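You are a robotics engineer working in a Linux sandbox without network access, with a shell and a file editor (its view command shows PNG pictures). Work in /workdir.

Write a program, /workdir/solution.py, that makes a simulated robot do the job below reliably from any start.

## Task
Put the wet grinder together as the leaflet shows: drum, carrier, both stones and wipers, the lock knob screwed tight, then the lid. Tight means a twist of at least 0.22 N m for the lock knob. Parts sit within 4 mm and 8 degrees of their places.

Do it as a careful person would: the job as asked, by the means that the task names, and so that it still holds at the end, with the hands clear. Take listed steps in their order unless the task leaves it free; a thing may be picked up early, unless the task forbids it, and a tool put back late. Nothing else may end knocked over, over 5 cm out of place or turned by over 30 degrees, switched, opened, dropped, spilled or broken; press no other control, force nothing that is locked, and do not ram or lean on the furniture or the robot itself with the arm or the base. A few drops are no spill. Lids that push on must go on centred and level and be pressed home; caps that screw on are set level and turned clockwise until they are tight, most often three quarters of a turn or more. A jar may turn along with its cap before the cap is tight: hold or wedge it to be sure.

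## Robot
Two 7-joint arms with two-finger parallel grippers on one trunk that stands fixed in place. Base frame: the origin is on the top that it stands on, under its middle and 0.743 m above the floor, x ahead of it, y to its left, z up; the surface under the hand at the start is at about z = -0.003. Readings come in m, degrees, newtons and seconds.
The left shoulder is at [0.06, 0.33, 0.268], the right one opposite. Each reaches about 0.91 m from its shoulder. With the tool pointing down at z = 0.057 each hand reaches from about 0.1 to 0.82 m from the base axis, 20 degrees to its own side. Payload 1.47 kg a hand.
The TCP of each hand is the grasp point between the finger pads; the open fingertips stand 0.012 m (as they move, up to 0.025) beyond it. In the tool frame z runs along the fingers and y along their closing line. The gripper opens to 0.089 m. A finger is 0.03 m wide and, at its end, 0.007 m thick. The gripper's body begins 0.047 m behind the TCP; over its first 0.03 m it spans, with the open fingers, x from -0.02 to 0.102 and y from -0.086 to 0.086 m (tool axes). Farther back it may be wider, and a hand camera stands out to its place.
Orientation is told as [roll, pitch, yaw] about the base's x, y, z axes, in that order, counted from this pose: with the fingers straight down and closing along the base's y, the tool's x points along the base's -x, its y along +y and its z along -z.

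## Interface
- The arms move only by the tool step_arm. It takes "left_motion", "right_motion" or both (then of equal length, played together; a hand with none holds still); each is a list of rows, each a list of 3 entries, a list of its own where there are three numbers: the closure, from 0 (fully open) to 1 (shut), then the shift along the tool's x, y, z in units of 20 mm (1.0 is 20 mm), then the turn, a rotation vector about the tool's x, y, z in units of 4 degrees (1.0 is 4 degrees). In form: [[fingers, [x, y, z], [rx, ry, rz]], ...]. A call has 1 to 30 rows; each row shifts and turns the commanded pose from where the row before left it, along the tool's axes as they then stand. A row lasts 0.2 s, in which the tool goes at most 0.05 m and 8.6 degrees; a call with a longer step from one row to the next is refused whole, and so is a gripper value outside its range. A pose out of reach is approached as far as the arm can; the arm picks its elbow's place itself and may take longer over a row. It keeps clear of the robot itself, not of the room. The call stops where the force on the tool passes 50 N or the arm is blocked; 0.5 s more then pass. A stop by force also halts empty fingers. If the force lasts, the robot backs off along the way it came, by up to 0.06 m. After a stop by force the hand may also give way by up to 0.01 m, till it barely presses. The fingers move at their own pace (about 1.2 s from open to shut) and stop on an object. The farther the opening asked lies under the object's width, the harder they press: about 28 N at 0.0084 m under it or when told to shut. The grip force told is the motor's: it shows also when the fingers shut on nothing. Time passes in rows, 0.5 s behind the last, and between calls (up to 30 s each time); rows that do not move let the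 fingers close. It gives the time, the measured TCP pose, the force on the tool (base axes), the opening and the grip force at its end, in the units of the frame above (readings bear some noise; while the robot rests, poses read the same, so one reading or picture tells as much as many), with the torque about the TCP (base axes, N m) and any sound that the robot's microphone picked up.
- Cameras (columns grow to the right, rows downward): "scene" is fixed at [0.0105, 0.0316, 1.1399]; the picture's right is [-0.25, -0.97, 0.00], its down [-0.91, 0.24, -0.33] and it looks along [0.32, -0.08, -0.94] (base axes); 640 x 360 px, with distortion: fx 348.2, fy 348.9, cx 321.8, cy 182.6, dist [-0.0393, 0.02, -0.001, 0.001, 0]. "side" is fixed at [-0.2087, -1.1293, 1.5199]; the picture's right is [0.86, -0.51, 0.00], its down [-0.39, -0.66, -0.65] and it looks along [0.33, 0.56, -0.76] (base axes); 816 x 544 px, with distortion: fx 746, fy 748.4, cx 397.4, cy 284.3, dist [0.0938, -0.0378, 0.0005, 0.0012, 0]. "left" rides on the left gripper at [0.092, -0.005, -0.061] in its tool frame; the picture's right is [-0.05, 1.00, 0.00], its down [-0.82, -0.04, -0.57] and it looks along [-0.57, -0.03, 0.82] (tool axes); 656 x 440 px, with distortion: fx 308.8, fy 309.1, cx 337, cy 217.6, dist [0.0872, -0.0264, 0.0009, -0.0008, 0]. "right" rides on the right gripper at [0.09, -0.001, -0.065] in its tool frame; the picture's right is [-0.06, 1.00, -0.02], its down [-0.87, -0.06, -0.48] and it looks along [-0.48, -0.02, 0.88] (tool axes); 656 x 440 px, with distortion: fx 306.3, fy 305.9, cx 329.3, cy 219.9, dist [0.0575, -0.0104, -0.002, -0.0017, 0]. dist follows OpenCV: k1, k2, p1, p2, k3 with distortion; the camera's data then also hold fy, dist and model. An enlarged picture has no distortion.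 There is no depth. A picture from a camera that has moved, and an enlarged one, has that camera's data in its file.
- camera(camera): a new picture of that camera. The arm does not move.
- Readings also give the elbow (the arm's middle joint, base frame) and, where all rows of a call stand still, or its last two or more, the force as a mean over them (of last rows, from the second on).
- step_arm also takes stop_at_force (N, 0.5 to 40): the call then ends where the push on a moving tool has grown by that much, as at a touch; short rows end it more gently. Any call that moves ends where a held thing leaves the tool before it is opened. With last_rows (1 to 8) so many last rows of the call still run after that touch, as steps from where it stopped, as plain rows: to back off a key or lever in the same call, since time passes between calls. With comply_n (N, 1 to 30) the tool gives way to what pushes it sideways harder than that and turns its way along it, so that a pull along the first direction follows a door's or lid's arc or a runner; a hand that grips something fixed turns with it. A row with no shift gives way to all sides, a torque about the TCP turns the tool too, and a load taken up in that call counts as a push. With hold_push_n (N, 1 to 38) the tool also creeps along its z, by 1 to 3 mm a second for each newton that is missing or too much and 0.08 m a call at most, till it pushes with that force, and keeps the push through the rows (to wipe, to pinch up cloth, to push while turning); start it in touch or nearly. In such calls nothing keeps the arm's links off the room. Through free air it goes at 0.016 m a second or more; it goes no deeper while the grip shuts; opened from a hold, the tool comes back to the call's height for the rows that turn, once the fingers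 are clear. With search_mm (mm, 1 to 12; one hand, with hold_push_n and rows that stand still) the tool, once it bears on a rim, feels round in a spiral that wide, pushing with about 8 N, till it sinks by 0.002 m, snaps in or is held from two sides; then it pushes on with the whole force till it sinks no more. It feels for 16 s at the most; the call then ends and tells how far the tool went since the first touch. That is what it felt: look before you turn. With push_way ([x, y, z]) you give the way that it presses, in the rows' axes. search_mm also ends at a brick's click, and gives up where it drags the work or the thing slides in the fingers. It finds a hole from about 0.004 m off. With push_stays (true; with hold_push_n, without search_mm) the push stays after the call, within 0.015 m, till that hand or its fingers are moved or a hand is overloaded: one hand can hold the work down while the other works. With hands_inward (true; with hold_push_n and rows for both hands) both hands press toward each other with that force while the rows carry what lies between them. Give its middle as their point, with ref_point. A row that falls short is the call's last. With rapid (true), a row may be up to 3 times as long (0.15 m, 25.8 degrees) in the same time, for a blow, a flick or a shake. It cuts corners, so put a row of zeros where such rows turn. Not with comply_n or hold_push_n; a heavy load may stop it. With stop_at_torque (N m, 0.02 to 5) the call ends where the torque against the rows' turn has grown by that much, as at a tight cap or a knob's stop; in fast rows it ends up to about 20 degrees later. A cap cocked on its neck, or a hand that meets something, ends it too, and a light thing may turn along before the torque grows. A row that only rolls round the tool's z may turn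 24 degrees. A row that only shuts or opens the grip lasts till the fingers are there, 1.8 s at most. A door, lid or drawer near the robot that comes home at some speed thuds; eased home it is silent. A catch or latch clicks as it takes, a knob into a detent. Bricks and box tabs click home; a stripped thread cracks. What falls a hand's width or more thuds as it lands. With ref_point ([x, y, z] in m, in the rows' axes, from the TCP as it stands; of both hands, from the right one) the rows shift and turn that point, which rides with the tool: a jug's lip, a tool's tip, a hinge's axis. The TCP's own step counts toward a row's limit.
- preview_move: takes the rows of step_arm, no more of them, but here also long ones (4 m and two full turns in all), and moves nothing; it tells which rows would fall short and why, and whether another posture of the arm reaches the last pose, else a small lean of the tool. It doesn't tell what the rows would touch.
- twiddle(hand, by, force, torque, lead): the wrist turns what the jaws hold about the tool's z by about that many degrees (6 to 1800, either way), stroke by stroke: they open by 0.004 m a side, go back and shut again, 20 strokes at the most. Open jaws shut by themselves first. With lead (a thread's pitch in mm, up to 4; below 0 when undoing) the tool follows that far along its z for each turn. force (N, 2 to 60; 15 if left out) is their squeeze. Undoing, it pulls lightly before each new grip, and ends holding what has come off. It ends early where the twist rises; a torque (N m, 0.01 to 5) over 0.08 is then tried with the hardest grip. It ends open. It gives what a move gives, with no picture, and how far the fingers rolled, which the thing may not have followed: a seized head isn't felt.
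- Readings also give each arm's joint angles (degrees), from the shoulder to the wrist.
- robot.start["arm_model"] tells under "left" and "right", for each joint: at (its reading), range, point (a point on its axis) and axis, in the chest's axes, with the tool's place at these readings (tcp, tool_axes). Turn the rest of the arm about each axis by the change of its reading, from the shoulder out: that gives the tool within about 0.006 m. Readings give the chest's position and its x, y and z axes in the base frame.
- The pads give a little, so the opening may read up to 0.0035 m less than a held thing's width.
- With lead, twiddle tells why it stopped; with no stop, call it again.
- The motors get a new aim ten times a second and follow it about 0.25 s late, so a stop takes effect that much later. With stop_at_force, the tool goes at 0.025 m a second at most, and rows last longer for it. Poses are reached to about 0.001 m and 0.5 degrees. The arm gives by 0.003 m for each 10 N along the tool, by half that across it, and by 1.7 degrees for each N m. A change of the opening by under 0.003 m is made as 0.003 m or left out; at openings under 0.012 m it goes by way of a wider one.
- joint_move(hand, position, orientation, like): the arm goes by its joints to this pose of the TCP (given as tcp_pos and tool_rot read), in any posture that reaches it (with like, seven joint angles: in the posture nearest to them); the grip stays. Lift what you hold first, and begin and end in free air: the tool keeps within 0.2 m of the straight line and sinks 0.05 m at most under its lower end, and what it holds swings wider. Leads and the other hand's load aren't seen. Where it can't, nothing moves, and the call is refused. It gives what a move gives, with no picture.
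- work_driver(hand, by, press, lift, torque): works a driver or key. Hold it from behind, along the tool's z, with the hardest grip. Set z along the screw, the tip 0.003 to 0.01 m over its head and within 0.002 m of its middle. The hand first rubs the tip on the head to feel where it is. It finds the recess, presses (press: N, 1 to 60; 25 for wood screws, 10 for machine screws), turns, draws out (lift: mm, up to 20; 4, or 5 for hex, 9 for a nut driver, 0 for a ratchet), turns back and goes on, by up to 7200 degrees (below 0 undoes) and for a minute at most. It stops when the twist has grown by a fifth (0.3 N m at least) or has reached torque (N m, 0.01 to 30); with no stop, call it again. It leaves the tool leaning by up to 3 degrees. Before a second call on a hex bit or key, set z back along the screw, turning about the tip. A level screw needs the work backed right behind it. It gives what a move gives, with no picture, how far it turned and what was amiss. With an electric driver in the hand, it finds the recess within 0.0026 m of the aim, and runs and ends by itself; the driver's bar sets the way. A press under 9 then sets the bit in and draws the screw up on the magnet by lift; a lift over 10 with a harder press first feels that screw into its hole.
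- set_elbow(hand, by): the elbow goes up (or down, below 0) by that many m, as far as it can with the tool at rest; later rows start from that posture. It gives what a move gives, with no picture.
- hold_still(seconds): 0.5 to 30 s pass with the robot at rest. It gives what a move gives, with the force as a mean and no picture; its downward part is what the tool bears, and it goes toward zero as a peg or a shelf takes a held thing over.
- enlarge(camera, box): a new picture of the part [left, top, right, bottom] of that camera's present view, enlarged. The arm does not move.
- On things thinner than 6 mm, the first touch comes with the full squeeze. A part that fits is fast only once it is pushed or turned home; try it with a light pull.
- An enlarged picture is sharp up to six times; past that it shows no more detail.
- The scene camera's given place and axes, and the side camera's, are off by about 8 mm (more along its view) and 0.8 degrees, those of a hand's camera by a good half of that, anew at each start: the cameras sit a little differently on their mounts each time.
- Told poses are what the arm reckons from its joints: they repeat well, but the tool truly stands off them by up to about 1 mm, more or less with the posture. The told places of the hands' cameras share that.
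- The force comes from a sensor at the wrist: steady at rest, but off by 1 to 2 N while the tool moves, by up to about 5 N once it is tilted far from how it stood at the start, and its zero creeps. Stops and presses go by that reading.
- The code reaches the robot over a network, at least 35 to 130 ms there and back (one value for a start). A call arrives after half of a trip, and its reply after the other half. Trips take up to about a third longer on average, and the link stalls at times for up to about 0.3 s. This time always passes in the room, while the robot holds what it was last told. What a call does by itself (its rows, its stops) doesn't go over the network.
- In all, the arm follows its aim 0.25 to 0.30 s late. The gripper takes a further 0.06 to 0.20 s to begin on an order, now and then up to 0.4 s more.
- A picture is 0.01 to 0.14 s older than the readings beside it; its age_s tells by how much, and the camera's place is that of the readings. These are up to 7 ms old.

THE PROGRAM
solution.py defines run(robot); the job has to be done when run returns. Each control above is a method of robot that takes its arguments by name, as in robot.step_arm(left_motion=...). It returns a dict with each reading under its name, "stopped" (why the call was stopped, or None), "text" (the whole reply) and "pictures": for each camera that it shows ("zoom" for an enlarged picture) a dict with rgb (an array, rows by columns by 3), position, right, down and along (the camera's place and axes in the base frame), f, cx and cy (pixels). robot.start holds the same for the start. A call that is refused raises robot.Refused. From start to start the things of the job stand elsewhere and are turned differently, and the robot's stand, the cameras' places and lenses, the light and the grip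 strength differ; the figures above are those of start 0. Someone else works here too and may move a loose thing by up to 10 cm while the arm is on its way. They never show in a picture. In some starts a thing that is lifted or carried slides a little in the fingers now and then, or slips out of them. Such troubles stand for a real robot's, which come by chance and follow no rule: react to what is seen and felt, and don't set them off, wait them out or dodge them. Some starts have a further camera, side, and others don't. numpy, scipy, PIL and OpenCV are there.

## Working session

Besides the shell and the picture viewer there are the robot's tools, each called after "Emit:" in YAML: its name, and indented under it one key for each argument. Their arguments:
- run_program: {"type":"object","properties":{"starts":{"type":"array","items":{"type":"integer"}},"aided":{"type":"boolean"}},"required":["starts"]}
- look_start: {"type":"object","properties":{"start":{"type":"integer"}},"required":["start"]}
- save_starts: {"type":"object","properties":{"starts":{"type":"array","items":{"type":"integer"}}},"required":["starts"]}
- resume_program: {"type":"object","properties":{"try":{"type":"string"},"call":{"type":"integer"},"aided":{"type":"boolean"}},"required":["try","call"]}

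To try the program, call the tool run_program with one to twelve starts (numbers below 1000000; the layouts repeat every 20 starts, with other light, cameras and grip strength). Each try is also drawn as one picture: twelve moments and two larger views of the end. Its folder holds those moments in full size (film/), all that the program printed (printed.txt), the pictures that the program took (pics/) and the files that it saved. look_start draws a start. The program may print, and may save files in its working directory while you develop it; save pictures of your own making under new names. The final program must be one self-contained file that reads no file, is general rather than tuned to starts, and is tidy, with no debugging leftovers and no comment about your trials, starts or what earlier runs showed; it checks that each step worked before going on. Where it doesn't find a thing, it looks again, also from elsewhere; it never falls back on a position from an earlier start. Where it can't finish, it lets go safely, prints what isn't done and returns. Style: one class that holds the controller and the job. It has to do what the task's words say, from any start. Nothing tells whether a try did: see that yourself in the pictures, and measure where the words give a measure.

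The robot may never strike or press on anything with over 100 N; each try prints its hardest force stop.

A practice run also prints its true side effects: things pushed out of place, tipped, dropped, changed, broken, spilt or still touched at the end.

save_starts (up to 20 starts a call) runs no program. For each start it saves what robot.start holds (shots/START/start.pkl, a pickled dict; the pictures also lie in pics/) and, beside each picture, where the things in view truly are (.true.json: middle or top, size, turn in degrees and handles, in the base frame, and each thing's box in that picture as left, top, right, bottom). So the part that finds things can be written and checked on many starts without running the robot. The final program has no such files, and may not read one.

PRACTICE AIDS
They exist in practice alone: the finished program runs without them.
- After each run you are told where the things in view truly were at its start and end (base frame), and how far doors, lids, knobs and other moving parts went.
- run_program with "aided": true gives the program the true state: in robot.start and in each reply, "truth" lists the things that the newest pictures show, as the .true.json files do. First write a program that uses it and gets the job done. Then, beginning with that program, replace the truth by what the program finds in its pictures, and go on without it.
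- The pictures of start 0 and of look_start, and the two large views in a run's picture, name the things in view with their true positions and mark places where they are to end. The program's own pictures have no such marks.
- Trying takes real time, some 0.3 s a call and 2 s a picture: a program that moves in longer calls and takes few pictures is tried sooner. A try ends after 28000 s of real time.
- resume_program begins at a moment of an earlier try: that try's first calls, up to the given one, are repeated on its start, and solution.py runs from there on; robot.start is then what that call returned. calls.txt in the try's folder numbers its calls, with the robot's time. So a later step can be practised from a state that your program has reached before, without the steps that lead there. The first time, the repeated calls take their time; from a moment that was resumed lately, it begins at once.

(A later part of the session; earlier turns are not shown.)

```bash
cd /workdir/dev; wc -l core.py shapes.py body.py body2.py tail.py; cat body2.py | sed -n 1,420p
```

```text
  317 core.py
  103 shapes.py
  677 body.py
  628 body2.py
   57 tail.py
 1782 total

    # ------------------------------------------------------------ planning

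    def seats(self, kind):
        """The free places for a kind of part, by number."""
        taken = [thing.seat for thing in self.fitted(kind)]
        return {number: pose(rot([0, 0, heading(host.pose[:3, 0])]), apply(host.pose, self.mm(*spot)))
                for host in self.fitted(PLACES[kind].host)
                for number, spot in enumerate(PLACES[kind].seats) if number not in taken}

    def sits(self, thing, goal):
        """Whether a thing is in a place; its seat would stop it from lying lower than that."""
        off = (thing.pose - goal)[:3, 3] * 1000
        turned = tilt("knob", thing.pose) if thing.kind == "knob" else astray(thing.kind, thing.pose, goal)
        return norm(off * [1, 1, 1 if off[2] > 0 else 0.5]) < PLACES[thing.kind].play and turned < 8

    def hover(self, T):
        return T @ shift(z=-0.06)

    def chance(self):
        """A random cost that grows with the tries, so that a choice that fails is not made for ever."""
        return self.random.uniform(0, np.clip(self.tries - 2, 0, 3))

    def holds(self, thing):
        """The ways in which a hand might take a thing, the easiest first.

        A wiper that points at the hand's camera cannot be measured in the fingers, so it is not fitted that way.
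        """
        found, rolls = [], range(-20, 21, 10) if thing.kind == "stone" else [0]
        for point, yaws, width, depth, cost in GRIPS[thing.kind]:
            width *= self.scale
            for yaw, lean, roll in product(yaws, range(-180, 180, 9), rolls):
                at = thing.pose @ turn(x=roll) @ pose(facing(yaw), self.mm(*point)) @ turn(y=lean)
                slope = angle(at[:3, 2], -UP)
                T = at @ shift(z=self.mm(depth) * (1 - slope / 70) - fingertip(width) / 1000)
                end_on = thing.kind == "wiper" and angle(thing.pose[:3, 2], T[:3, :3] @ (9, 0, -7)) < 24
                for hand in SIDES if slope < STEEPEST else ():
                    strain = max(self.strain(hand, T), self.strain(hand, self.hover(T)))
                    strain += 10 * max(0, norm(apply(T, [0.1, 0, -0.08])[:2] - self.shoulder[hand][:2]) - 0.5)
                    found.append(Bag(cost=cost + strain + (abs(lean) + slope) / 20 + self.chance(), hand=hand, tool=T,
                                     width=width, awkward=cost >= AWKWARD or end_on, gap=None,
                                     height=at[2, 3] - max(0.003, depth / 2000)))
        return cheapest(found)

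    def clear(self, thing, hold):
        """Raises a hold off what the thing lies on and chooses the opening; tells whether the hand has room."""
        if hold.gap is not None:
            return hold.gap > 0
        hand, hold.gap = hold.hand, 0
        spare = hold.height - apply(hold.tool, hand_model(round(hold.width)).solids[1])[:, 2].min()
        onward = hold.tool[:2, 0] * hold.tool[2, 0]
        raised = (shift(*onward * min(6 * up, 0.018), up) @ hold.tool for up in np.arange(0, max(spare, 0.001), 0.001))
        T = next((T for T in raised if self.room(hand, T, hold.width, thing) > 0.0015), None)
        if T is None:
            return False
        way_in = [T @ shift(z=-back) for back in (0, 0.008, 0.02, 0.04)]
        way_in += [shift(z=up) @ self.hover(T) for up in np.arange(5) * 0.04]
        way_out = [shift(z=up) @ T for up in (0.02, 0.05, 0.1)]
        room, gap = max((min(self.room(hand, step, gap) for step in way_in), gap)
                        for gap in (min(hold.width + 16, OPEN), hold.width + 8))
        if room > 0.001 and all(self.room(hand, step, hold.width, thing) > 0.001 for step in way_out):
            hold.tool, hold.gap, hold.held = T, gap, inv(T) @ thing.pose
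            hold.cost += max(0, 0.005 - room) * 500
        return hold.gap > 0

    def seating(self, kind, held, goal, near=None):
        """The tool pose that brings a part to a goal; held is the part's pose in the tool's frame.

        Where the part is round, the hand stays upright (stones) or keeps the yaw of the pose near.
        """
        T = goal @ inv(held)
        if kind == "stone":
            down = inv(goal)[:3, :3] @ T[:3, 2]
            return goal @ turn(x=-heading([-down[2], down[1]])) @ inv(held)
        if near is not None and kind in ("drum", "lid", "knob"):
            return goal @ turn(z=wrap(heading(near[:3, 1]) - heading(T[:3, 1]))) @ inv(held)
        return T

    def lowest(self, thing, hold, T):
        """How far above pose T the hand has room to let go of a thing; None if it cannot be fitted so."""
        if thing.kind == "knob" and (norm(hold.held[:2, 3]) > 0.002 or angle(hold.held[:3, 2], -UP) > 4):
            return None
        for lift in np.arange(0, self.mm(PLACES[thing.kind].aims[1]) + 1e-4, 0.001):
            way = (shift(z=lift + more) @ T for more in (0, 0.01, 0.03))
            if all(self.room(hold.hand, step, hold.width + 4, thing) > 0.001 for step in way):
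                return lift
        return None

    def effort(self, hand, T, thing, held):
        """The strain of bringing a load down to a pose."""
        if angle(T[:3, 2], -UP) > STEEPEST:
            return np.inf
        top = shift(z=max(0, self.cruise(T, thing, held) - T[2, 3])) @ T
        return max(self.strain(hand, T), self.strain(hand, top))

    def puts(self, thing, hold):
        """The ways to fit a held thing, the easiest first; the heavy drum would creep if it were spun."""
        found = []
        for seat, goal in () if hold.awkward else self.seats(thing.kind).items():
            for yaw in range(0, 360, 180 if PERIODS[thing.kind] == 180 else 30):
                T = self.seating(thing.kind, hold.held, goal @ turn(z=yaw))
                spin = angle(T[:3, 0], hold.tool[:3, 0]) / 60 if thing.kind == "drum" else 0
                found.append(Bag(cost=self.effort(hold.hand, T, thing, hold.held) + spin, seat=seat, yaw=yaw, tool=T))
        for put in cheapest(found):
            lift = self.lowest(thing, hold, put.tool)
            if lift is not None:
                put.cost += lift * 100
                yield put

    def beds(self, thing, hand):
        """Free spots for a thing, the handiest first, each with its cost and the frames in which it may lie there.

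        A wiper has to lie so that the arm nearer to the grinder can take it by the head with a leaning hand.
        """
        nearer = min(SIDES, key=lambda arm: norm(self.shoulder[arm] - self.known("base")[0].pose[:3, 3]))
        clutter = np.vstack([STAND.cloud, self.clutter(thing)])[:, :2]
        need = np.ptp(MODELS[thing.kind].corners, axis=0).max() * self.scale / 2 + 0.01
        free = [(norm(clutter - spot[:2]).min() - need, norm((spot - self.shoulder[hand])[:2]), spot)
                for spot in self.spots]

        def takeable(frame):
            T = frame @ pose(DOWN, (0.035, 0, 0.01)) @ turn(y=42) @ shift(z=-0.03)
            return all(self.strain(nearer, step) < 1.5 and self.room(nearer, step, 50, thing) > 0.003
                       for step in (T, self.hover(T), shift(z=0.08) @ self.hover(T)))

        for bed in cheapest(Bag(cost=abs(away - 0.33) * 5 - min(gap, 0.1) * 20 + self.chance(), spot=spot)
                            for gap, away, spot in free if gap > 0):
            frames = (shift(*bed.spot) @ turn(z=yaw) for yaw in range(0, 360, 30))
            bed.frames = [frame for frame in frames if thing.kind != "wiper" or takeable(frame)]
            if bed.frames:
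                yield bed

    def rests(self, thing, hold):
        """The ways to set a held thing down; upright is best, but a wiper is tipped onto its wide face."""
        def rate(cost, T):
            W = T @ hold.held
            cost += 15 * (abs(W[2, 2]) - abs(W[2, 0])) if thing.kind == "wiper" else tilt(thing.kind, W) / 4
            return Bag(cost=cost + self.effort(hold.hand, T, thing, hold.held), tool=T)

        found, beds = [], list(islice(self.beds(thing, hold.hand), 3))
        for lean, roll in product(range(-54, 55, 6), (-25, 0, 25) if thing.kind == "wiper" else [0]):
            T = pose(DOWN) @ turn(x=roll) @ turn(y=lean)
            T = turn(z=-heading((T @ hold.held)[:3, 2])) @ T
            corners = self.corners(thing, T @ hold.held)
            T = shift(*-corners.min(0) - np.ptp(corners, axis=0) * [0.5, 0.5, 0]) @ T
            if apply(T, hand_model(round(hold.width)).corners)[:, 2].min() > 0.001:
                for bed in beds:
                    found += cheapest(rate(bed.cost, frame @ T) for frame in bed.frames)[:1]
        for rest in cheapest(found):
            way = [self.hover(rest.tool), *(shift(z=up) @ rest.tool for up in (0.002, 0.05, 0.1, 0.15))]
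            if all(self.room(hold.hand, step, hold.width + 8, thing) > 0.002 for step in way):
                yield rest

    def reachable(self, thing, hold, options):
        """The first of a few ways to put a thing that the arm can go, if need be after unwinding with it."""
        ways = list(islice(options(thing, hold), 3))
        for number, way in enumerate(ways * (2 if thing.hand else 1)):
            if number == len(ways):
                self.unwind(hold.hand)
            if self.reaches(hold.hand, [way.tool], thing, hold.held):
                return way
        return None

    def plan(self, things):
        """Chooses one of the things and a hold, if any, by which it can be fitted or else set down better."""
        holds = sorted(((thing, hold) for thing in things for hold in self.holds(thing)), key=lambda pair: pair[1].cost)
        for options in (self.puts, self.rests):
            ways = []
            for thing, hold in holds:
                if len(ways) >= 10 and hold.cost > min(way.cost for way in ways):
                    break
                if self.clear(thing, hold):
                    ways += [Bag(cost=hold.cost + put.cost, thing=thing, hold=hold)
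                             for put in islice(options(thing, hold), 1)]
            for way in cheapest(ways)[:15]:
                thing, hold = way.thing, way.hold
                if (self.reaches(hold.hand, [self.hover(hold.tool), hold.tool], thing, hold.held)
                        and self.reachable(thing, hold, options)):
                    note("plan", thing.kind, hold.hand, options.__name__, way.cost, hold.width, hold.gap, self.polar(hold.hand, hold.tool))
                    return thing, hold
        return things[self.tries % len(things)], None

    def wall_grips(self, drum, over):
        """The tool poses, in the drum's frame, with which both hands can bring it over the shaft, or None."""
        start, goal, ways = drum.pose[:3, 3], self.seats("drum")[0][:3, 3], []
        places = [start + 0.06 * UP, start, [*start[:2], over], [*goal[:2], over], goal]
        for yaw in range(-75, 76, 5):
            stops, grips = [pose(rot([0, 0, yaw]), place) for place in places], {}
            for hand, side in SIDES.items():
                options = []
                for flip, lean in product((0, 180), range(-45, 46, 9)):
                    pads = pose(facing(flip), self.mm(0, side * WALL.radius, WALL.height))
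                    path = [stop @ pads @ turn(y=lean) @ shift(z=-0.012) for stop in stops]
                    options.append(Bag(cost=max(self.strain(hand, T) for T in path) + abs(lean) / 60, path=path))
                grips[hand] = next((option for option in cheapest(options)
                                    if all(self.room(hand, T, WALL.gap) > 0.002 for T in option.path)), None)
            if all(grips.values()):
                ways.append(Bag(cost=sum(grip.cost for grip in grips.values()) + abs(yaw) / 100,
                                paths={hand: grip.path for hand, grip in grips.items()}))
        for way in cheapest(ways):
            if self.previewed(way.paths):
                note("wall grips", way.cost, [self.polar(hand, way.paths[hand][1]) for hand in SIDES])
                return {hand: inv(drum.pose) @ path[1] for hand, path in way.paths.items()}
        return None

    # ------------------------------------------------------------ checking

    def measure(self, hand, thing, spread, points=None, frame=None):
        """Takes a thing's pose anew from a hand's picture; tells whether it is about where it was."""
        view = self.look(hand, self.corners(thing) if points is None else points)
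        T, share = self.refine(thing, [view], thing.pose, spread, 5, frame)
        show(self, [view], thing, T, "measure", share)
        if share > 0.55:
            thing.pose = T
        return share > 0.55

    def holding(self, thing):
        return self.gap(thing.hand) > thing.hold.width / 2

    def measure_hold(self, thing):
        """Measures how a thing lies in the fingers; tells whether the picture agrees with any such hold."""
        if not self.holding(thing):
            raise self.lost(thing, "slipped out of the fingers")
        tool, view = self.tool(thing.hand), self.look(thing.hand, self.corners(thing))
        pads = shift(z=0.015)
        starts = [pads @ nudge([x, 0, z, 0, pitch, 0]) @ inv(pads) @ thing.pose
                  for x, z, pitch in product((0, -6, 6), (0, 7), (0, -12, 12))]
        starts += [thing.pose @ turn(z=30)] * (thing.kind == "knob")
        best, most = None, 0
        for number, start in enumerate(starts):
            spread = [3, 0.3, 3, 0.5, 5, 5 if thing.kind == "knob" else 0.5]
            T, share = self.refine(thing, [view], tool @ start, spread, 5, pose(tool[:3, :3], (tool @ start)[:3, 3]))
            if share > most + (0.04 if number else 0):
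                best, most = T, share
            if most > 0.8:
                break
        show(self, [view], thing, tool @ thing.pose if best is None else best, "hold", most)
        if most > 0.55:
            thing.pose = thing.hold.held = inv(tool) @ best
        return most > 0.55

    def feel_stone(self, hand, goal):
        """Whether the shut fingers find the top of a stone where it belongs."""
        self.grip(hand, 0)

        def over():
            return apply(self.tool(hand), hand_model(0).corners)[:, 2].min() - goal[2, 3] - self.mm(23.1)

        start = self.tool(hand)
        touched = self.move(hand, shift(z=-over() - 0.005) @ start, 0.002, stop_at_force=3)
        off = over()
        note("felt", touched, off * 1000)
        self.move(hand, start, 0.008)
        return bool(touched) and abs(off) < 0.0035

    # ------------------------------------------------------------ handling

    def confirm(self, hand, thing):
        """A last look at a thing before it is taken."""
        standing = tilt(thing.kind, thing.pose) < 1
        if not self.measure(hand, thing, [3, 3, 0.4, 0.3, 0.3, 3] if standing else [3, 3, 1, 2, 2, 3]):
            raise self.lost(thing, "is no longer where it was")

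    def find_flats(self, drum, hold):
        """Feels the drum's eight-sided tube from three sides and turns the pads to where it is narrowest."""
        phase = 0
        for yaw in (0, 15, -15):
            self.move(hold.hand, drum.pose @ turn(z=yaw) @ inv(hold.held))
            self.grip(hold.hand, 0)
            phase -= self.gap(hold.hand) * np.exp(8j * np.radians(yaw))
            note("felt tube", self.gap(hold.hand))
            self.grip(hold.hand, hold.gap)
        self.move(hold.hand, drum.pose @ turn(z=np.angle(phase, deg=True) / 8) @ inv(hold.held))

    def pick(self, thing, hold):
        hand = hold.hand
        self.grip(hand, hold.gap)
        self.travel(hand, self.hover(hold.tool))
        self.confirm(hand, thing)
        T = thing.pose @ inv(hold.held)
        self.settle(hand, self.hover(T))
        self.move(hand, T, 0.004, stop_at_force=5)
        note("descended", self.now["stopped"], (inv(T) @ self.tool(hand))[:3, 3] * 1000, self.now[hand + "_joint angles"])
        if norm((self.tool(hand) - T)[:3, 3]) < 0.004:
            if thing.kind == "drum":
                self.find_flats(thing, hold)
            self.grip(hand, 0)
            self.stay(hand, 2)
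            thing.hand, thing.hold, thing.pose = hand, hold, inv(self.tool(hand)) @ thing.pose
            note("grip", self.gap(hand), hold.width, self.now[hand + "_gripper_force"], self.now[hand + "_contact_force"])
            if abs(self.gap(hand) - hold.width) < 6.5 and self.measure_hold(thing):
                return
            self.grip(hand, hold.gap)
        self.forget(thing)
        self.move(hand, self.hover(self.tool(hand)), 0.008)
        raise RuntimeError(f"the fingers missed the {thing.kind}")

    def drag(self, thing):
        """Draws a thing that no hand can take over the table into the open, with the shut fingers on top of it."""
        corners, clutter = self.corners(thing), np.vstack([STAND.cloud, self.clutter(thing)])[:, :2]
        top = corners[corners[:, 2] > corners[:, 2].max() - 0.0015].mean(0)
        ways = [rot([0, 0, yaw])[:, 0] for yaw in range(0, 360, 15)]
        way = max(ways, key=lambda way: sum(norm(clutter - (top + way * far)[:2]).min() for far in (0.01, 0.03, 0.05)))
        hemmed = corners[:, 2].min() < self.table + 0.02 and norm(clutter - top[:2]).min() < 0.15
        options = []
        for hand, yaw, lean, aside in product(SIDES, range(0, 360, 30), (0, 15, 30), (0, 0.01)):
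            T = pose(facing(yaw, lean * np.cross(UP, way)), top + way * aside) @ shift(z=-fingertip(0) / 1000)
            if hemmed and abs(way @ T[:3, 1]) * aside < 0.003:
                options.append(Bag(cost=self.strain(hand, T) + lean / 15 + aside * 100, hand=hand, tool=T))
        for option in cheapest(options):
            hand, T = option.hand, option.tool
            steps = [shift(*way * far + UP * up) @ T for far in (0, 0.02, 0.04) for up in (0, 0.03, 0.06)]
            if all(self.room(hand, step, 0, thing) > 0.002 for step in steps) and self.visit(hand, shift(z=0.2) @ T):
                self.grip(hand, 0)
                self.move(hand, shift(z=0.03) @ T)
                self.move(hand, shift(z=-0.004) @ T, 0.002, stop_at_force=2)
                self.move(hand, shift(*way * 0.04) @ self.tool(hand), 0.003, hold_push_n=4, push_way=list(-T[2, :3]))
                note("dragged", way, self.polar(hand, T), self.now[hand + "_contact_force"])
                self.move(hand, shift(z=0.06) @ self.tool(hand))
                break
        raise self.lost(thing, "could not be taken where it lay")

    def lift(self, thing):
        """Lifts a thing straight up or, where the arm is too cramped for that, back the way the hand came."""
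        hand, start = thing.hand, self.tool(thing.hand)
        stopped = self.move(hand, shift(z=0.04) @ start, 0.006, stop_at_force=30)
        if not stopped and self.tool(hand)[2, 3] < start[2, 3] + 0.035:
            stopped = self.move(hand, self.hover(self.tool(hand)), 0.006, stop_at_force=10)
        note("lifted", self.gap(hand), self.now[hand + "_contact_force"], stopped)
        if stopped:
            self.stay(hand, 8)
        if not self.holding(thing):
            raise self.lost(thing, "slipped out of the fingers")
        if stopped:
            self.let_go(thing)
            raise RuntimeError(f"the {thing.kind} is caught")

    def lift_drum(self, drum):
        """Lifts the drum by its tube, but sets it back if it creeps in the fingers."""
        start, depth = self.tool(drum.hand), drum.pose[2, 3]
        self.drum_lifts += 1
        self.lift(drum)
        self.measure_hold(drum)
        if drum.pose[2, 3] > depth + 0.0018 and tilt("drum", drum.home) < 3 and self.tries < PATIENCE - 4:
            self.move(drum.hand, start, 0.003, stop_at_force=8)
            self.let_go(drum)
            raise RuntimeError("the drum creeps in the fingers")

    def draw_nearer(self, drum):
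        """Slides the drum over the table, by its tube, towards the arm that does not reach it."""
        out = max((at - drum.pose[:3, 3] for at in self.shoulder.values()), key=norm)
        steps = (shift(*rot([0, 0, heading(out) + yaw]) @ [0.04, 0, 0]) for yaw in sorted(range(-60, 61, 10), key=abs))
        body = shift(z=0.016) @ drum.pose @ sized(self.scale)
        step = next((step for step in steps if self.apart(MODELS["drum"], step @ body, drum, 0.02) > 0.015), None)
        hold = None if step is None else self.plan([drum])[1]
        if hold is None:
            raise RuntimeError("the drum is out of reach for two hands")
        self.pick(drum, hold)
        self.move(hold.hand, shift(z=0.002) @ step @ self.tool(hold.hand), 0.003, stop_at_force=20)
        self.let_go(drum)
        self.drum_lifts += 1

    def heave(self, drum):
        """Carries the drum onto the shaft with both hands on its wall; if that fails, sets it back."""
        over = self.seats("drum")[0][2, 3] + self.mm(PLACES["drum"].entry) + 0.015
        grips = self.wall_grips(drum, over)
        if grips is None:
            return self.draw_nearer(drum)
        hand = min(SIDES, key=lambda arm: grips[arm][2, 2])
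        for arm, go in ((OTHER[hand], self.travel), (hand, self.sweep)):
            self.grip(arm, WALL.gap)
            go(arm, shift(z=0.06) @ drum.pose @ grips[arm])
        self.confirm(hand, drum)
        for arm in SIDES:
            self.settle(arm, shift(z=0.06) @ drum.pose @ grips[arm])
        start, rise = drum.pose @ grips[hand], shift(z=over - drum.pose[2, 3])
        self.helper = inv(grips[hand]) @ grips[OTHER[hand]]
        drum.hand, drum.hold, drum.pose = hand, WALL, inv(grips[hand])
        try:
            if self.move(hand, start, 0.004, stop_at_force=5):
                raise RuntimeError("the fingers missed the drum")
            self.grip(hand, 0)
            self.stay(hand, 2)
            note("pinched", [(self.gap(arm), self.now[arm + "_contact_force"]) for arm in SIDES])
            if any(abs(self.gap(arm) - WALL.width) > 4 for arm in SIDES):
                raise RuntimeError("the fingers missed the drum")
            if self.move(hand, rise @ start, 0.008) or not self.thread_drum(drum):
                self.move(hand, shift(*(start - self.tool(hand))[:2, 3]) @ self.tool(hand), 0.01, stop_at_force=15)
                self.move(hand, start, 0.004, stop_at_force=5)
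                raise RuntimeError("two hands did not get the drum onto the shaft")
        finally:
            self.let_go(drum)
            self.helper = None

    def thread_drum(self, drum):
        """Brings the drum over the shaft and feels round till it sinks; if it does not, lifts it clear again."""
        hand, goal, top = drum.hand, self.seats("drum")[0], self.tool(drum.hand)[2, 3]

        def level(z, aside=0j):
            T = self.seating("drum", drum.pose, goal, self.asked[hand])
            return shift(aside.real, aside.imag, z - T[2, 3]) @ T

        if self.move(hand, level(top), 0.01):
            return False
        views = [self.look(arm, self.corners(drum)) for arm in SIDES]
        T, share = self.refine(drum, views, self.where(drum), [2, 2, 2, 1, 1, 1], 5)
        show(self, views, drum, T, "hold", share)
        if share < 0.55:
            return False
        drum.pose = inv(self.tool(hand)) @ T
        height, bottom, stalls = top, (goal @ inv(drum.pose))[2, 3], 0
        for _ in range(16):
            aside = 0.0005 * np.sqrt(stalls) * np.exp(2.4j * stalls)
            self.move(hand, level(height + 0.003, aside), 0.002)
            self.move(hand, level(bottom - 0.003, aside), 0.002, stop_at_force=9)
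            note("threaded", stalls, (self.where(drum) - goal)[:3, 3] * 1000, [(self.gap(arm), self.now[arm + "_contact_force"]) for arm in SIDES])
            stalls += self.tool(hand)[2, 3] > height - 0.002
            height = self.tool(hand)[2, 3]
            if height < bottom + 0.01:
                return True
```

```bash
cd /workdir/dev; sed -n 420,630p body2.py; cat tail.py; cat build.sh; cat cl.sh; cat resume.py
```

```text
                return True
        self.move(hand, level(top), 0.005, stop_at_force=30)
        return False

    def let_go(self, thing):
        """Opens, draws back and forgets the thing, which may settle anyhow."""
        hand, thing.home = thing.hand, self.where(thing)
        self.forget(thing)
        self.grip(hand, thing.hold.gap)
        self.move(hand, self.hover(self.tool(hand)), 0.008)

    def set_down(self, thing):
        rest = self.reachable(thing, thing.hold, self.rests)
        T = rest.tool if rest else thing.hold.tool
        note("set down", thing.kind, rest and rest.cost, tilt(thing.kind, T @ thing.pose), self.polar(thing.hand, T))
        self.travel(thing.hand, shift(z=0.04) @ T)
        self.move(thing.hand, shift(z=-0.01) @ T, 0.003, stop_at_force=4)
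        self.let_go(thing)

    def lower(self, thing, put, search):
        """One try at bringing a thing down into its place; gives the goal if it went in or left the fingers."""
        hand, kind, place = thing.hand, thing.kind, PLACES[thing.kind]
        if not self.measure_hold(thing):
            thing.hold.awkward = True
            raise RuntimeError(f"the {kind} has shifted in the fingers")
        host = self.fitted(place.host)[0]
        if kind not in ("drum", "carrier"):
            host.pose = host.home
            thread = apply(host.pose @ sized(self.scale), MODELS["base"].solids[3]) if kind == "knob" else None
            self.measure(hand, host, WOBBLE[host.kind], thread, host.pose @ shift(z=self.mm(72)))
        goal = self.seats(kind)[put.seat] @ turn(z=put.yaw)
        T = self.seating(kind, thing.pose, goal, put.tool)
        lift = self.lowest(thing, thing.hold, T)
        if lift is None:
            thing.hold.awkward = self.tries > 2
            raise RuntimeError(f"the {kind} cannot be fitted as it is held")
        top, bottom = T[2, 3] + self.mm(place.entry) + 0.012, T[2, 3] + lift + self.mm(place.aims[0])

        def level(z):
            return shift(z=z - self.tool(hand)[2, 3]) @ self.tool(hand)

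        def done():
            return not self.holding(thing) or self.tool(hand)[2, 3] - T[2, 3] < self.mm(place.taken)

        self.settle(hand, shift(z=top - T[2, 3]) @ T)
        self.move(hand, shift(z=bottom - T[2, 3]) @ T, 0.002, stop_at_force=6)
        note("lowered", kind, lift, self.now["stopped"], (inv(goal) @ self.where(thing))[:3, 3] * 1000, self.now[hand + "_contact_force"], self.now[hand + "_moment"])
        if search and not done():
            self.stay(hand, 2, hold_push_n=8, search_mm=4, push_way=list(-self.tool(hand)[2, :3]))
            note("searched", self.now["text"][:300])
            if not done():
                self.move(hand, level(bottom), 0.002, stop_at_force=6)
            if done() and self.holding(thing) and host.kind == "base":
                goal = self.follow(thing, goal)
            note("lowered", kind, (inv(goal) @ self.where(thing))[:3, 3] * 1000, self.now[hand + "_contact_force"])
        if done():
            return goal
        self.move(hand, level(top), 0.005, stop_at_force=30)
        return None

    def follow(self, thing, goal):
        """Takes the grinder to stand where a part has felt its way onto the shaft; gives the new goal."""
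        moved = shift(*(self.where(thing) - goal)[:2, 3])
        note("followed", moved[:3, 3] * 1000)
        for other in self.things:
            if other.seat is not None:
                other.pose, other.home = moved @ other.pose, moved @ other.home
        return moved @ goal

    def tighten(self, knob):
        """Starts the knob on its thread, takes it at the full depth again and turns till it takes the full twist."""
        hand, slid = knob.hand, (knob.pose - inv(knob.hold.tool) @ knob.home)[2, 3]
        for by in (360, *[1800] * 8):
            reply = self.call("twiddle", hand=hand, by=by, lead=PITCH, torque=TORQUE)
            note("twiddle", reply["fingers rolled"], reply["stopped"], self.tool(hand)[:3, 3] * 1000, slid * 1000, self.gap(hand))
            self.closure[hand], self.asked[hand] = max(0, 1 - self.gap(hand) / OPEN), self.tool(hand)
            if reply["stopped"]:
                return "rose to the torque" in reply["stopped"]
            if by == 360 and slid > 0.002:
                self.move(hand, self.tool(hand) @ shift(z=slid), 0.002, stop_at_force=3)
        return False

    def release(self, hand, thing):
        """Opens as far as there is room, so that the fingers do not draw a fitted thing back up."""
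        width, way = max(thing.hold.width, self.gap(hand)), [shift(z=up) @ self.tool(hand) for up in (0, 0.02, 0.04)]
        roomy = (more for more in (16, 8) if all(self.room(hand, step, width + more, thing) > 0.003 for step in way))
        self.grip(hand, width + next(roomy, 4))

    def secure(self, thing, seat, goal):
        """Screws or presses a thing home, lets go and checks that it sits."""
        hand, kind, fast = thing.hand, thing.kind, True
        gripped = self.holding(thing)
        if kind == "knob":
            fast = gripped and self.tighten(thing)
        elif kind == "lid" and self.where(thing)[2, 3] > goal[2, 3] + 0.0018:
            fast = gripped and not self.stay(hand, 8, hold_push_n=15)
            note("pressed", (inv(goal) @ self.where(thing))[:3, 3] * 1000, self.now[hand + "_contact_force"])
        thing.pose, thing.home, thing.hand, thing.seat = goal, goal, None, seat
        if gripped:
            self.release(hand, thing)
        self.move(hand, shift(z=0.04) @ self.tool(hand), 0.005)
        felt = kind == "stone" and self.feel_stone(hand, goal)
        self.move(hand, shift(z=0.04) @ self.tool(hand))
        self.grip(hand, OPEN)
        if kind == "knob":
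            thing.pose = goal @ turn(z=heading((inv(goal) @ self.tool(hand))[:3, 0]))
        seen = self.measure(hand, thing, [2, 2, 2, 1, 1, 10 if kind == "knob" else 2])
        seen = felt if kind == "stone" else seen and self.sits(thing, goal)
        thing.pose = goal
        if not (fast and seen):
            raise self.lost(thing, "did not go home")

    def on_thread(self, thing):
        """Whether the thing is the knob and already sits on the shaft."""
        seat = self.seats("knob").get(0)
        off = (self.where(thing) - seat)[:3, 3]
        return thing.kind == "knob" and norm(off[:2]) < 0.003 and off[2] < self.mm(PLACES["knob"].taken)

    def install(self, kind):
        """Takes a part, unless one is held already, and fits it or sets it down so that it can be fitted.

        A drum that one hand has twice failed to carry is taken with both.
        """
        thing = next((thing for thing in self.things if thing.hand), None)
        if thing is None:
            loose = [thing for thing in self.loose() if thing.kind == kind]
            if not loose:
                raise LookupError(f"not found: {', '.join(self.missing())}")
            if kind == "drum" and self.drum_lifts > 1 and tilt(kind, loose[0].pose) < 1:
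                self.drum_lifts = 1
                return self.heave(loose[0])
            thing, hold = self.plan(loose)
            if hold is None:
                return self.drag(thing)
            self.pick(thing, hold)
            if kind == "knob" and self.on_thread(thing):
                return self.secure(thing, 0, self.seats(kind)[0])
            (self.lift_drum if kind == "drum" else self.lift)(thing)
        put = self.reachable(thing, thing.hold, self.puts)
        if put is None:
            return self.set_down(thing)
        self.travel(thing.hand, shift(z=self.mm(PLACES[thing.kind].entry) + 0.012) @ put.tool)
        for attempt in range(3):
            goal = self.lower(thing, put, attempt > 0 and thing.kind != "stone")
            if goal is not None:
                return self.secure(thing, put.seat, goal)
        thing.hold.awkward = True
        raise RuntimeError(f"the {thing.kind} does not go in")

    # ------------------------------------------------------------ the order of work

    def to_do(self):
        return [kind for number, kind in enumerate(ORDER) if len(self.fitted(kind)) <= ORDER[:number].count(kind)]

    def take_stock(self):
        """After a mishap: opens empty hands a little and, unless a part is still held, forgets all loose ones."""
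        for hand in SIDES:
            if self.closure[hand] == 1:
                self.stay(hand, 8)
                if self.load(hand) and not self.holding(self.load(hand)):
                    self.forget(self.load(hand))
                if not self.load(hand):
                    self.grip(hand, self.gap(hand) + 12)
        if not any(self.load(hand) for hand in SIDES):
            for thing in self.loose():
                self.forget(thing)

    def assemble(self):
        """Fits the parts in their order, trying again after a mishap."""
        fewest = len(ORDER)
        while self.to_do() and self.tries < PATIENCE:
            self.tries += 1
            try:
                self.survey()
                if self.to_do():
                    self.install(self.to_do()[0])
            except (RuntimeError, self.robot.Refused) as mishap:
                print(f"Trying again: {mishap}")
                note("MISHAP", str(mishap))
                self.take_stock()
            if len(self.to_do()) < fewest:
                fewest, self.tries = len(self.to_do()), 0

    def put_away(self, hand):
        """Sets down what a hand still holds, on a free spot or else right below it, and parks the hand."""
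        if self.load(hand):
            with suppress(RuntimeError, self.robot.Refused):
                self.set_down(self.load(hand))
        if self.load(hand):
            self.move(hand, shift(z=self.table - self.tool(hand)[2, 3]) @ self.tool(hand), 0.003, stop_at_force=4)
            self.let_go(self.load(hand))
        self.park(hand)

    def run(self):
        """Does the job; whatever happens, puts the hands away and tells the outcome."""
        try:
            self.assemble()
        except Exception as problem:
            print(f"Giving up: {problem}")
        for hand in SIDES:
            try:
                self.put_away(hand)
            except (RuntimeError, self.robot.Refused) as problem:
                print(f"The {hand} hand is not put away: {problem}")
        print(f"Not fitted: {', '.join(self.to_do())}" if self.to_do() else "The grinder is assembled.")


def run(robot):
    Grinder(robot).run()


# ---- dev tail
import pickle,time
np.set_printoptions(suppress=True,linewidth=200,precision=2)
COUNT=[0,0]
def note(*a): print('[%d]'%COUNT[1],*[round(float(x),4) if isinstance(x,(float,np.floating)) else x[:75] if isinstance(x,str) and x.startswith('stopped in') else x for x in a],file=open('log.txt','a'))
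def show(g,views,thing,T,tag,share):
    ims=[]
    for view in views[:2]:
        im=(255*(view.rgb/255.)**0.7).astype(np.uint8)[...,::-1].copy()
        for p in outline(view,MODELS[thing.kind],inv(g.eye(view))@T@sized(g.scale))[1]: cv2.circle(im,(int(p[0]*16),int(p[1]*16)),10,(0,255,0),-1,cv2.LINE_AA,4)
        ims.append(cv2.resize(im[::-1,::-1],(656,440)))
    im=np.hstack(ims); cv2.putText(im,'%s %s %.2f'%(tag,thing.kind,share),(5,22),0,.8,(0,255,255),2)
    cv2.imwrite('v%03d_%s_%s.jpg'%(COUNT[0],tag,thing.kind),im)
    if thing.pose is None: d=np.r_[T[:3,3]*1000,tilt(thing.kind,T),heading(T[:3,0])]
    else:
        W=g.where(thing); A=g.tool(thing.hand)[:3,:3] if thing.hand else np.eye(3); d=np.r_[A.T@(T-W)[:3,3]*1000,A.T@rotvec(T@inv(W))]
    note('v%03d'%COUNT[0],tag,thing.kind,'share %.2f'%share,d); COUNT[0]+=1
    if share<0.7 or tag=='rejected' or (tag=='found' and tilt(thing.kind,T)>10):
        for v in views: v.image=None; v.screens=[]
        pickle.dump(dict(views=views,T=T,thing=thing,state={k:v for k,v in vars(g).items() if k not in('robot','lens','now')},now={k:v for k,v in g.now.items() if k!='pictures'}),open('d%03d.pkl'%(COUNT[0]-1),'wb'))
        for v in views: v.image=cv2.GaussianBlur(np.sqrt(v.rgb.astype(np.float32)/255),(0,0),0.8)
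_call=Grinder.call
def call(self,control,**k):
    r=_call(self,control,**k)
    for key in r:
        if ('sound' in key or 'heard' in key) and r[key]: note('SOUND',r[key])
    if control=='step_arm' and r['stopped'] and ('stop_at_force' not in k or 'limit' in r['stopped']): note('STOP',r['stopped'][8:140])
    return r
Grinder.call=call
class Counted:
    def __init__(s,r): s._r=r
    def __getattr__(s,k):
        f=getattr(s._r,k)
        if k in('start','Refused'): return f
        def g(**a): COUNT[1]+=1; return f(**a)
        return g
_install=Grinder.install
def install(self,kind):
    pickle.dump({k:v for k,v in vars(self).items() if k not in('robot','lens','now')},open('state%04d.pkl'%COUNT[1],'wb'))
    note('== install',kind,'try',self.tries,'cpu %.0f'%time.process_time()); return _install(self,kind)
Grinder.install=install
_assemble=Grinder.assemble
def assemble(self):
    import traceback
    try: _assemble(self)
    except Exception: note('EXC',traceback.format_exc()[-900:]); raise
Grinder.assemble=assemble
def setup(g): pass
def run(robot):
    import traceback
    t=time.time(); g=Grinder(Counted(robot))
    try: setup(g); g.run()
    except Exception:
        note('EXC',traceback.format_exc()[-900:]); print('EXC',traceback.format_exc()[-300:])
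    note('real',time.time()-t,'cpu',time.process_time())
#!/bin/sh
# dev build; extra files (hooks) may be given
cd /workdir/dev && cat core.py shapes.py body.py body2.py tail.py "$@" > ../solution.py && python -c "import ast;ast.parse(open('../solution.py').read())" && echo built
#!/bin/sh
# usage: cl.sh RUN FROM TO : compact calls with durations
sed -n "$2,$3p" /workdir/runs/$1/calls.txt | awk '{if(p) printf "%s:%s%.1f ", $1,substr($4,1,1),$2-p; p=$2} END{print ""}'
# usage: resume.py RUNDIR CALL [extra hook files]  -> builds solution.py that resumes from stateCALL.pkl
import sys,pickle,json,base64,subprocess,zlib
run,call=sys.argv[1],int(sys.argv[2])
st=open(f'../runs/{run}/state{call:04d}.pkl','rb').read()
open('hook_tmp.py','w').write(f'''
import base64,zlib
def run(robot):
    import traceback
    t=time.time(); g=Grinder.__new__(Grinder); g.robot=Counted(robot); g.now={{}}; COUNT[1]={call}
    vars(g).update(pickle.loads(zlib.decompress(base64.b64decode({base64.b64encode(zlib.compress(st))!r})))); g.tries=0
    g.lens={{h:make_view(robot.camera(camera=h)['pictures'][h]) for h in SIDES}}
    for x in g.things:
        if not hasattr(x,'home'): x.home=x.pose
    g.helper=None; vars(g).setdefault('drum_lifts',0); g.call('hold_still',seconds=0.5)
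    for k,v in dict(asked={{h:g.tool(h) for h in SIDES}},traces=[],unseen=[]).items(): vars(g).setdefault(k,v)
    try: setup(g); g.run()
    except Exception:
        note('EXC',traceback.format_exc()[-900:]); print('EXC',traceback.format_exc()[-300:])
    note('real',time.time()-t,'cpu',time.process_time())
''')
subprocess.run(['./build.sh','hook_tmp.py',*[a for a in sys.argv[3:] if a.endswith('.py')]])
```

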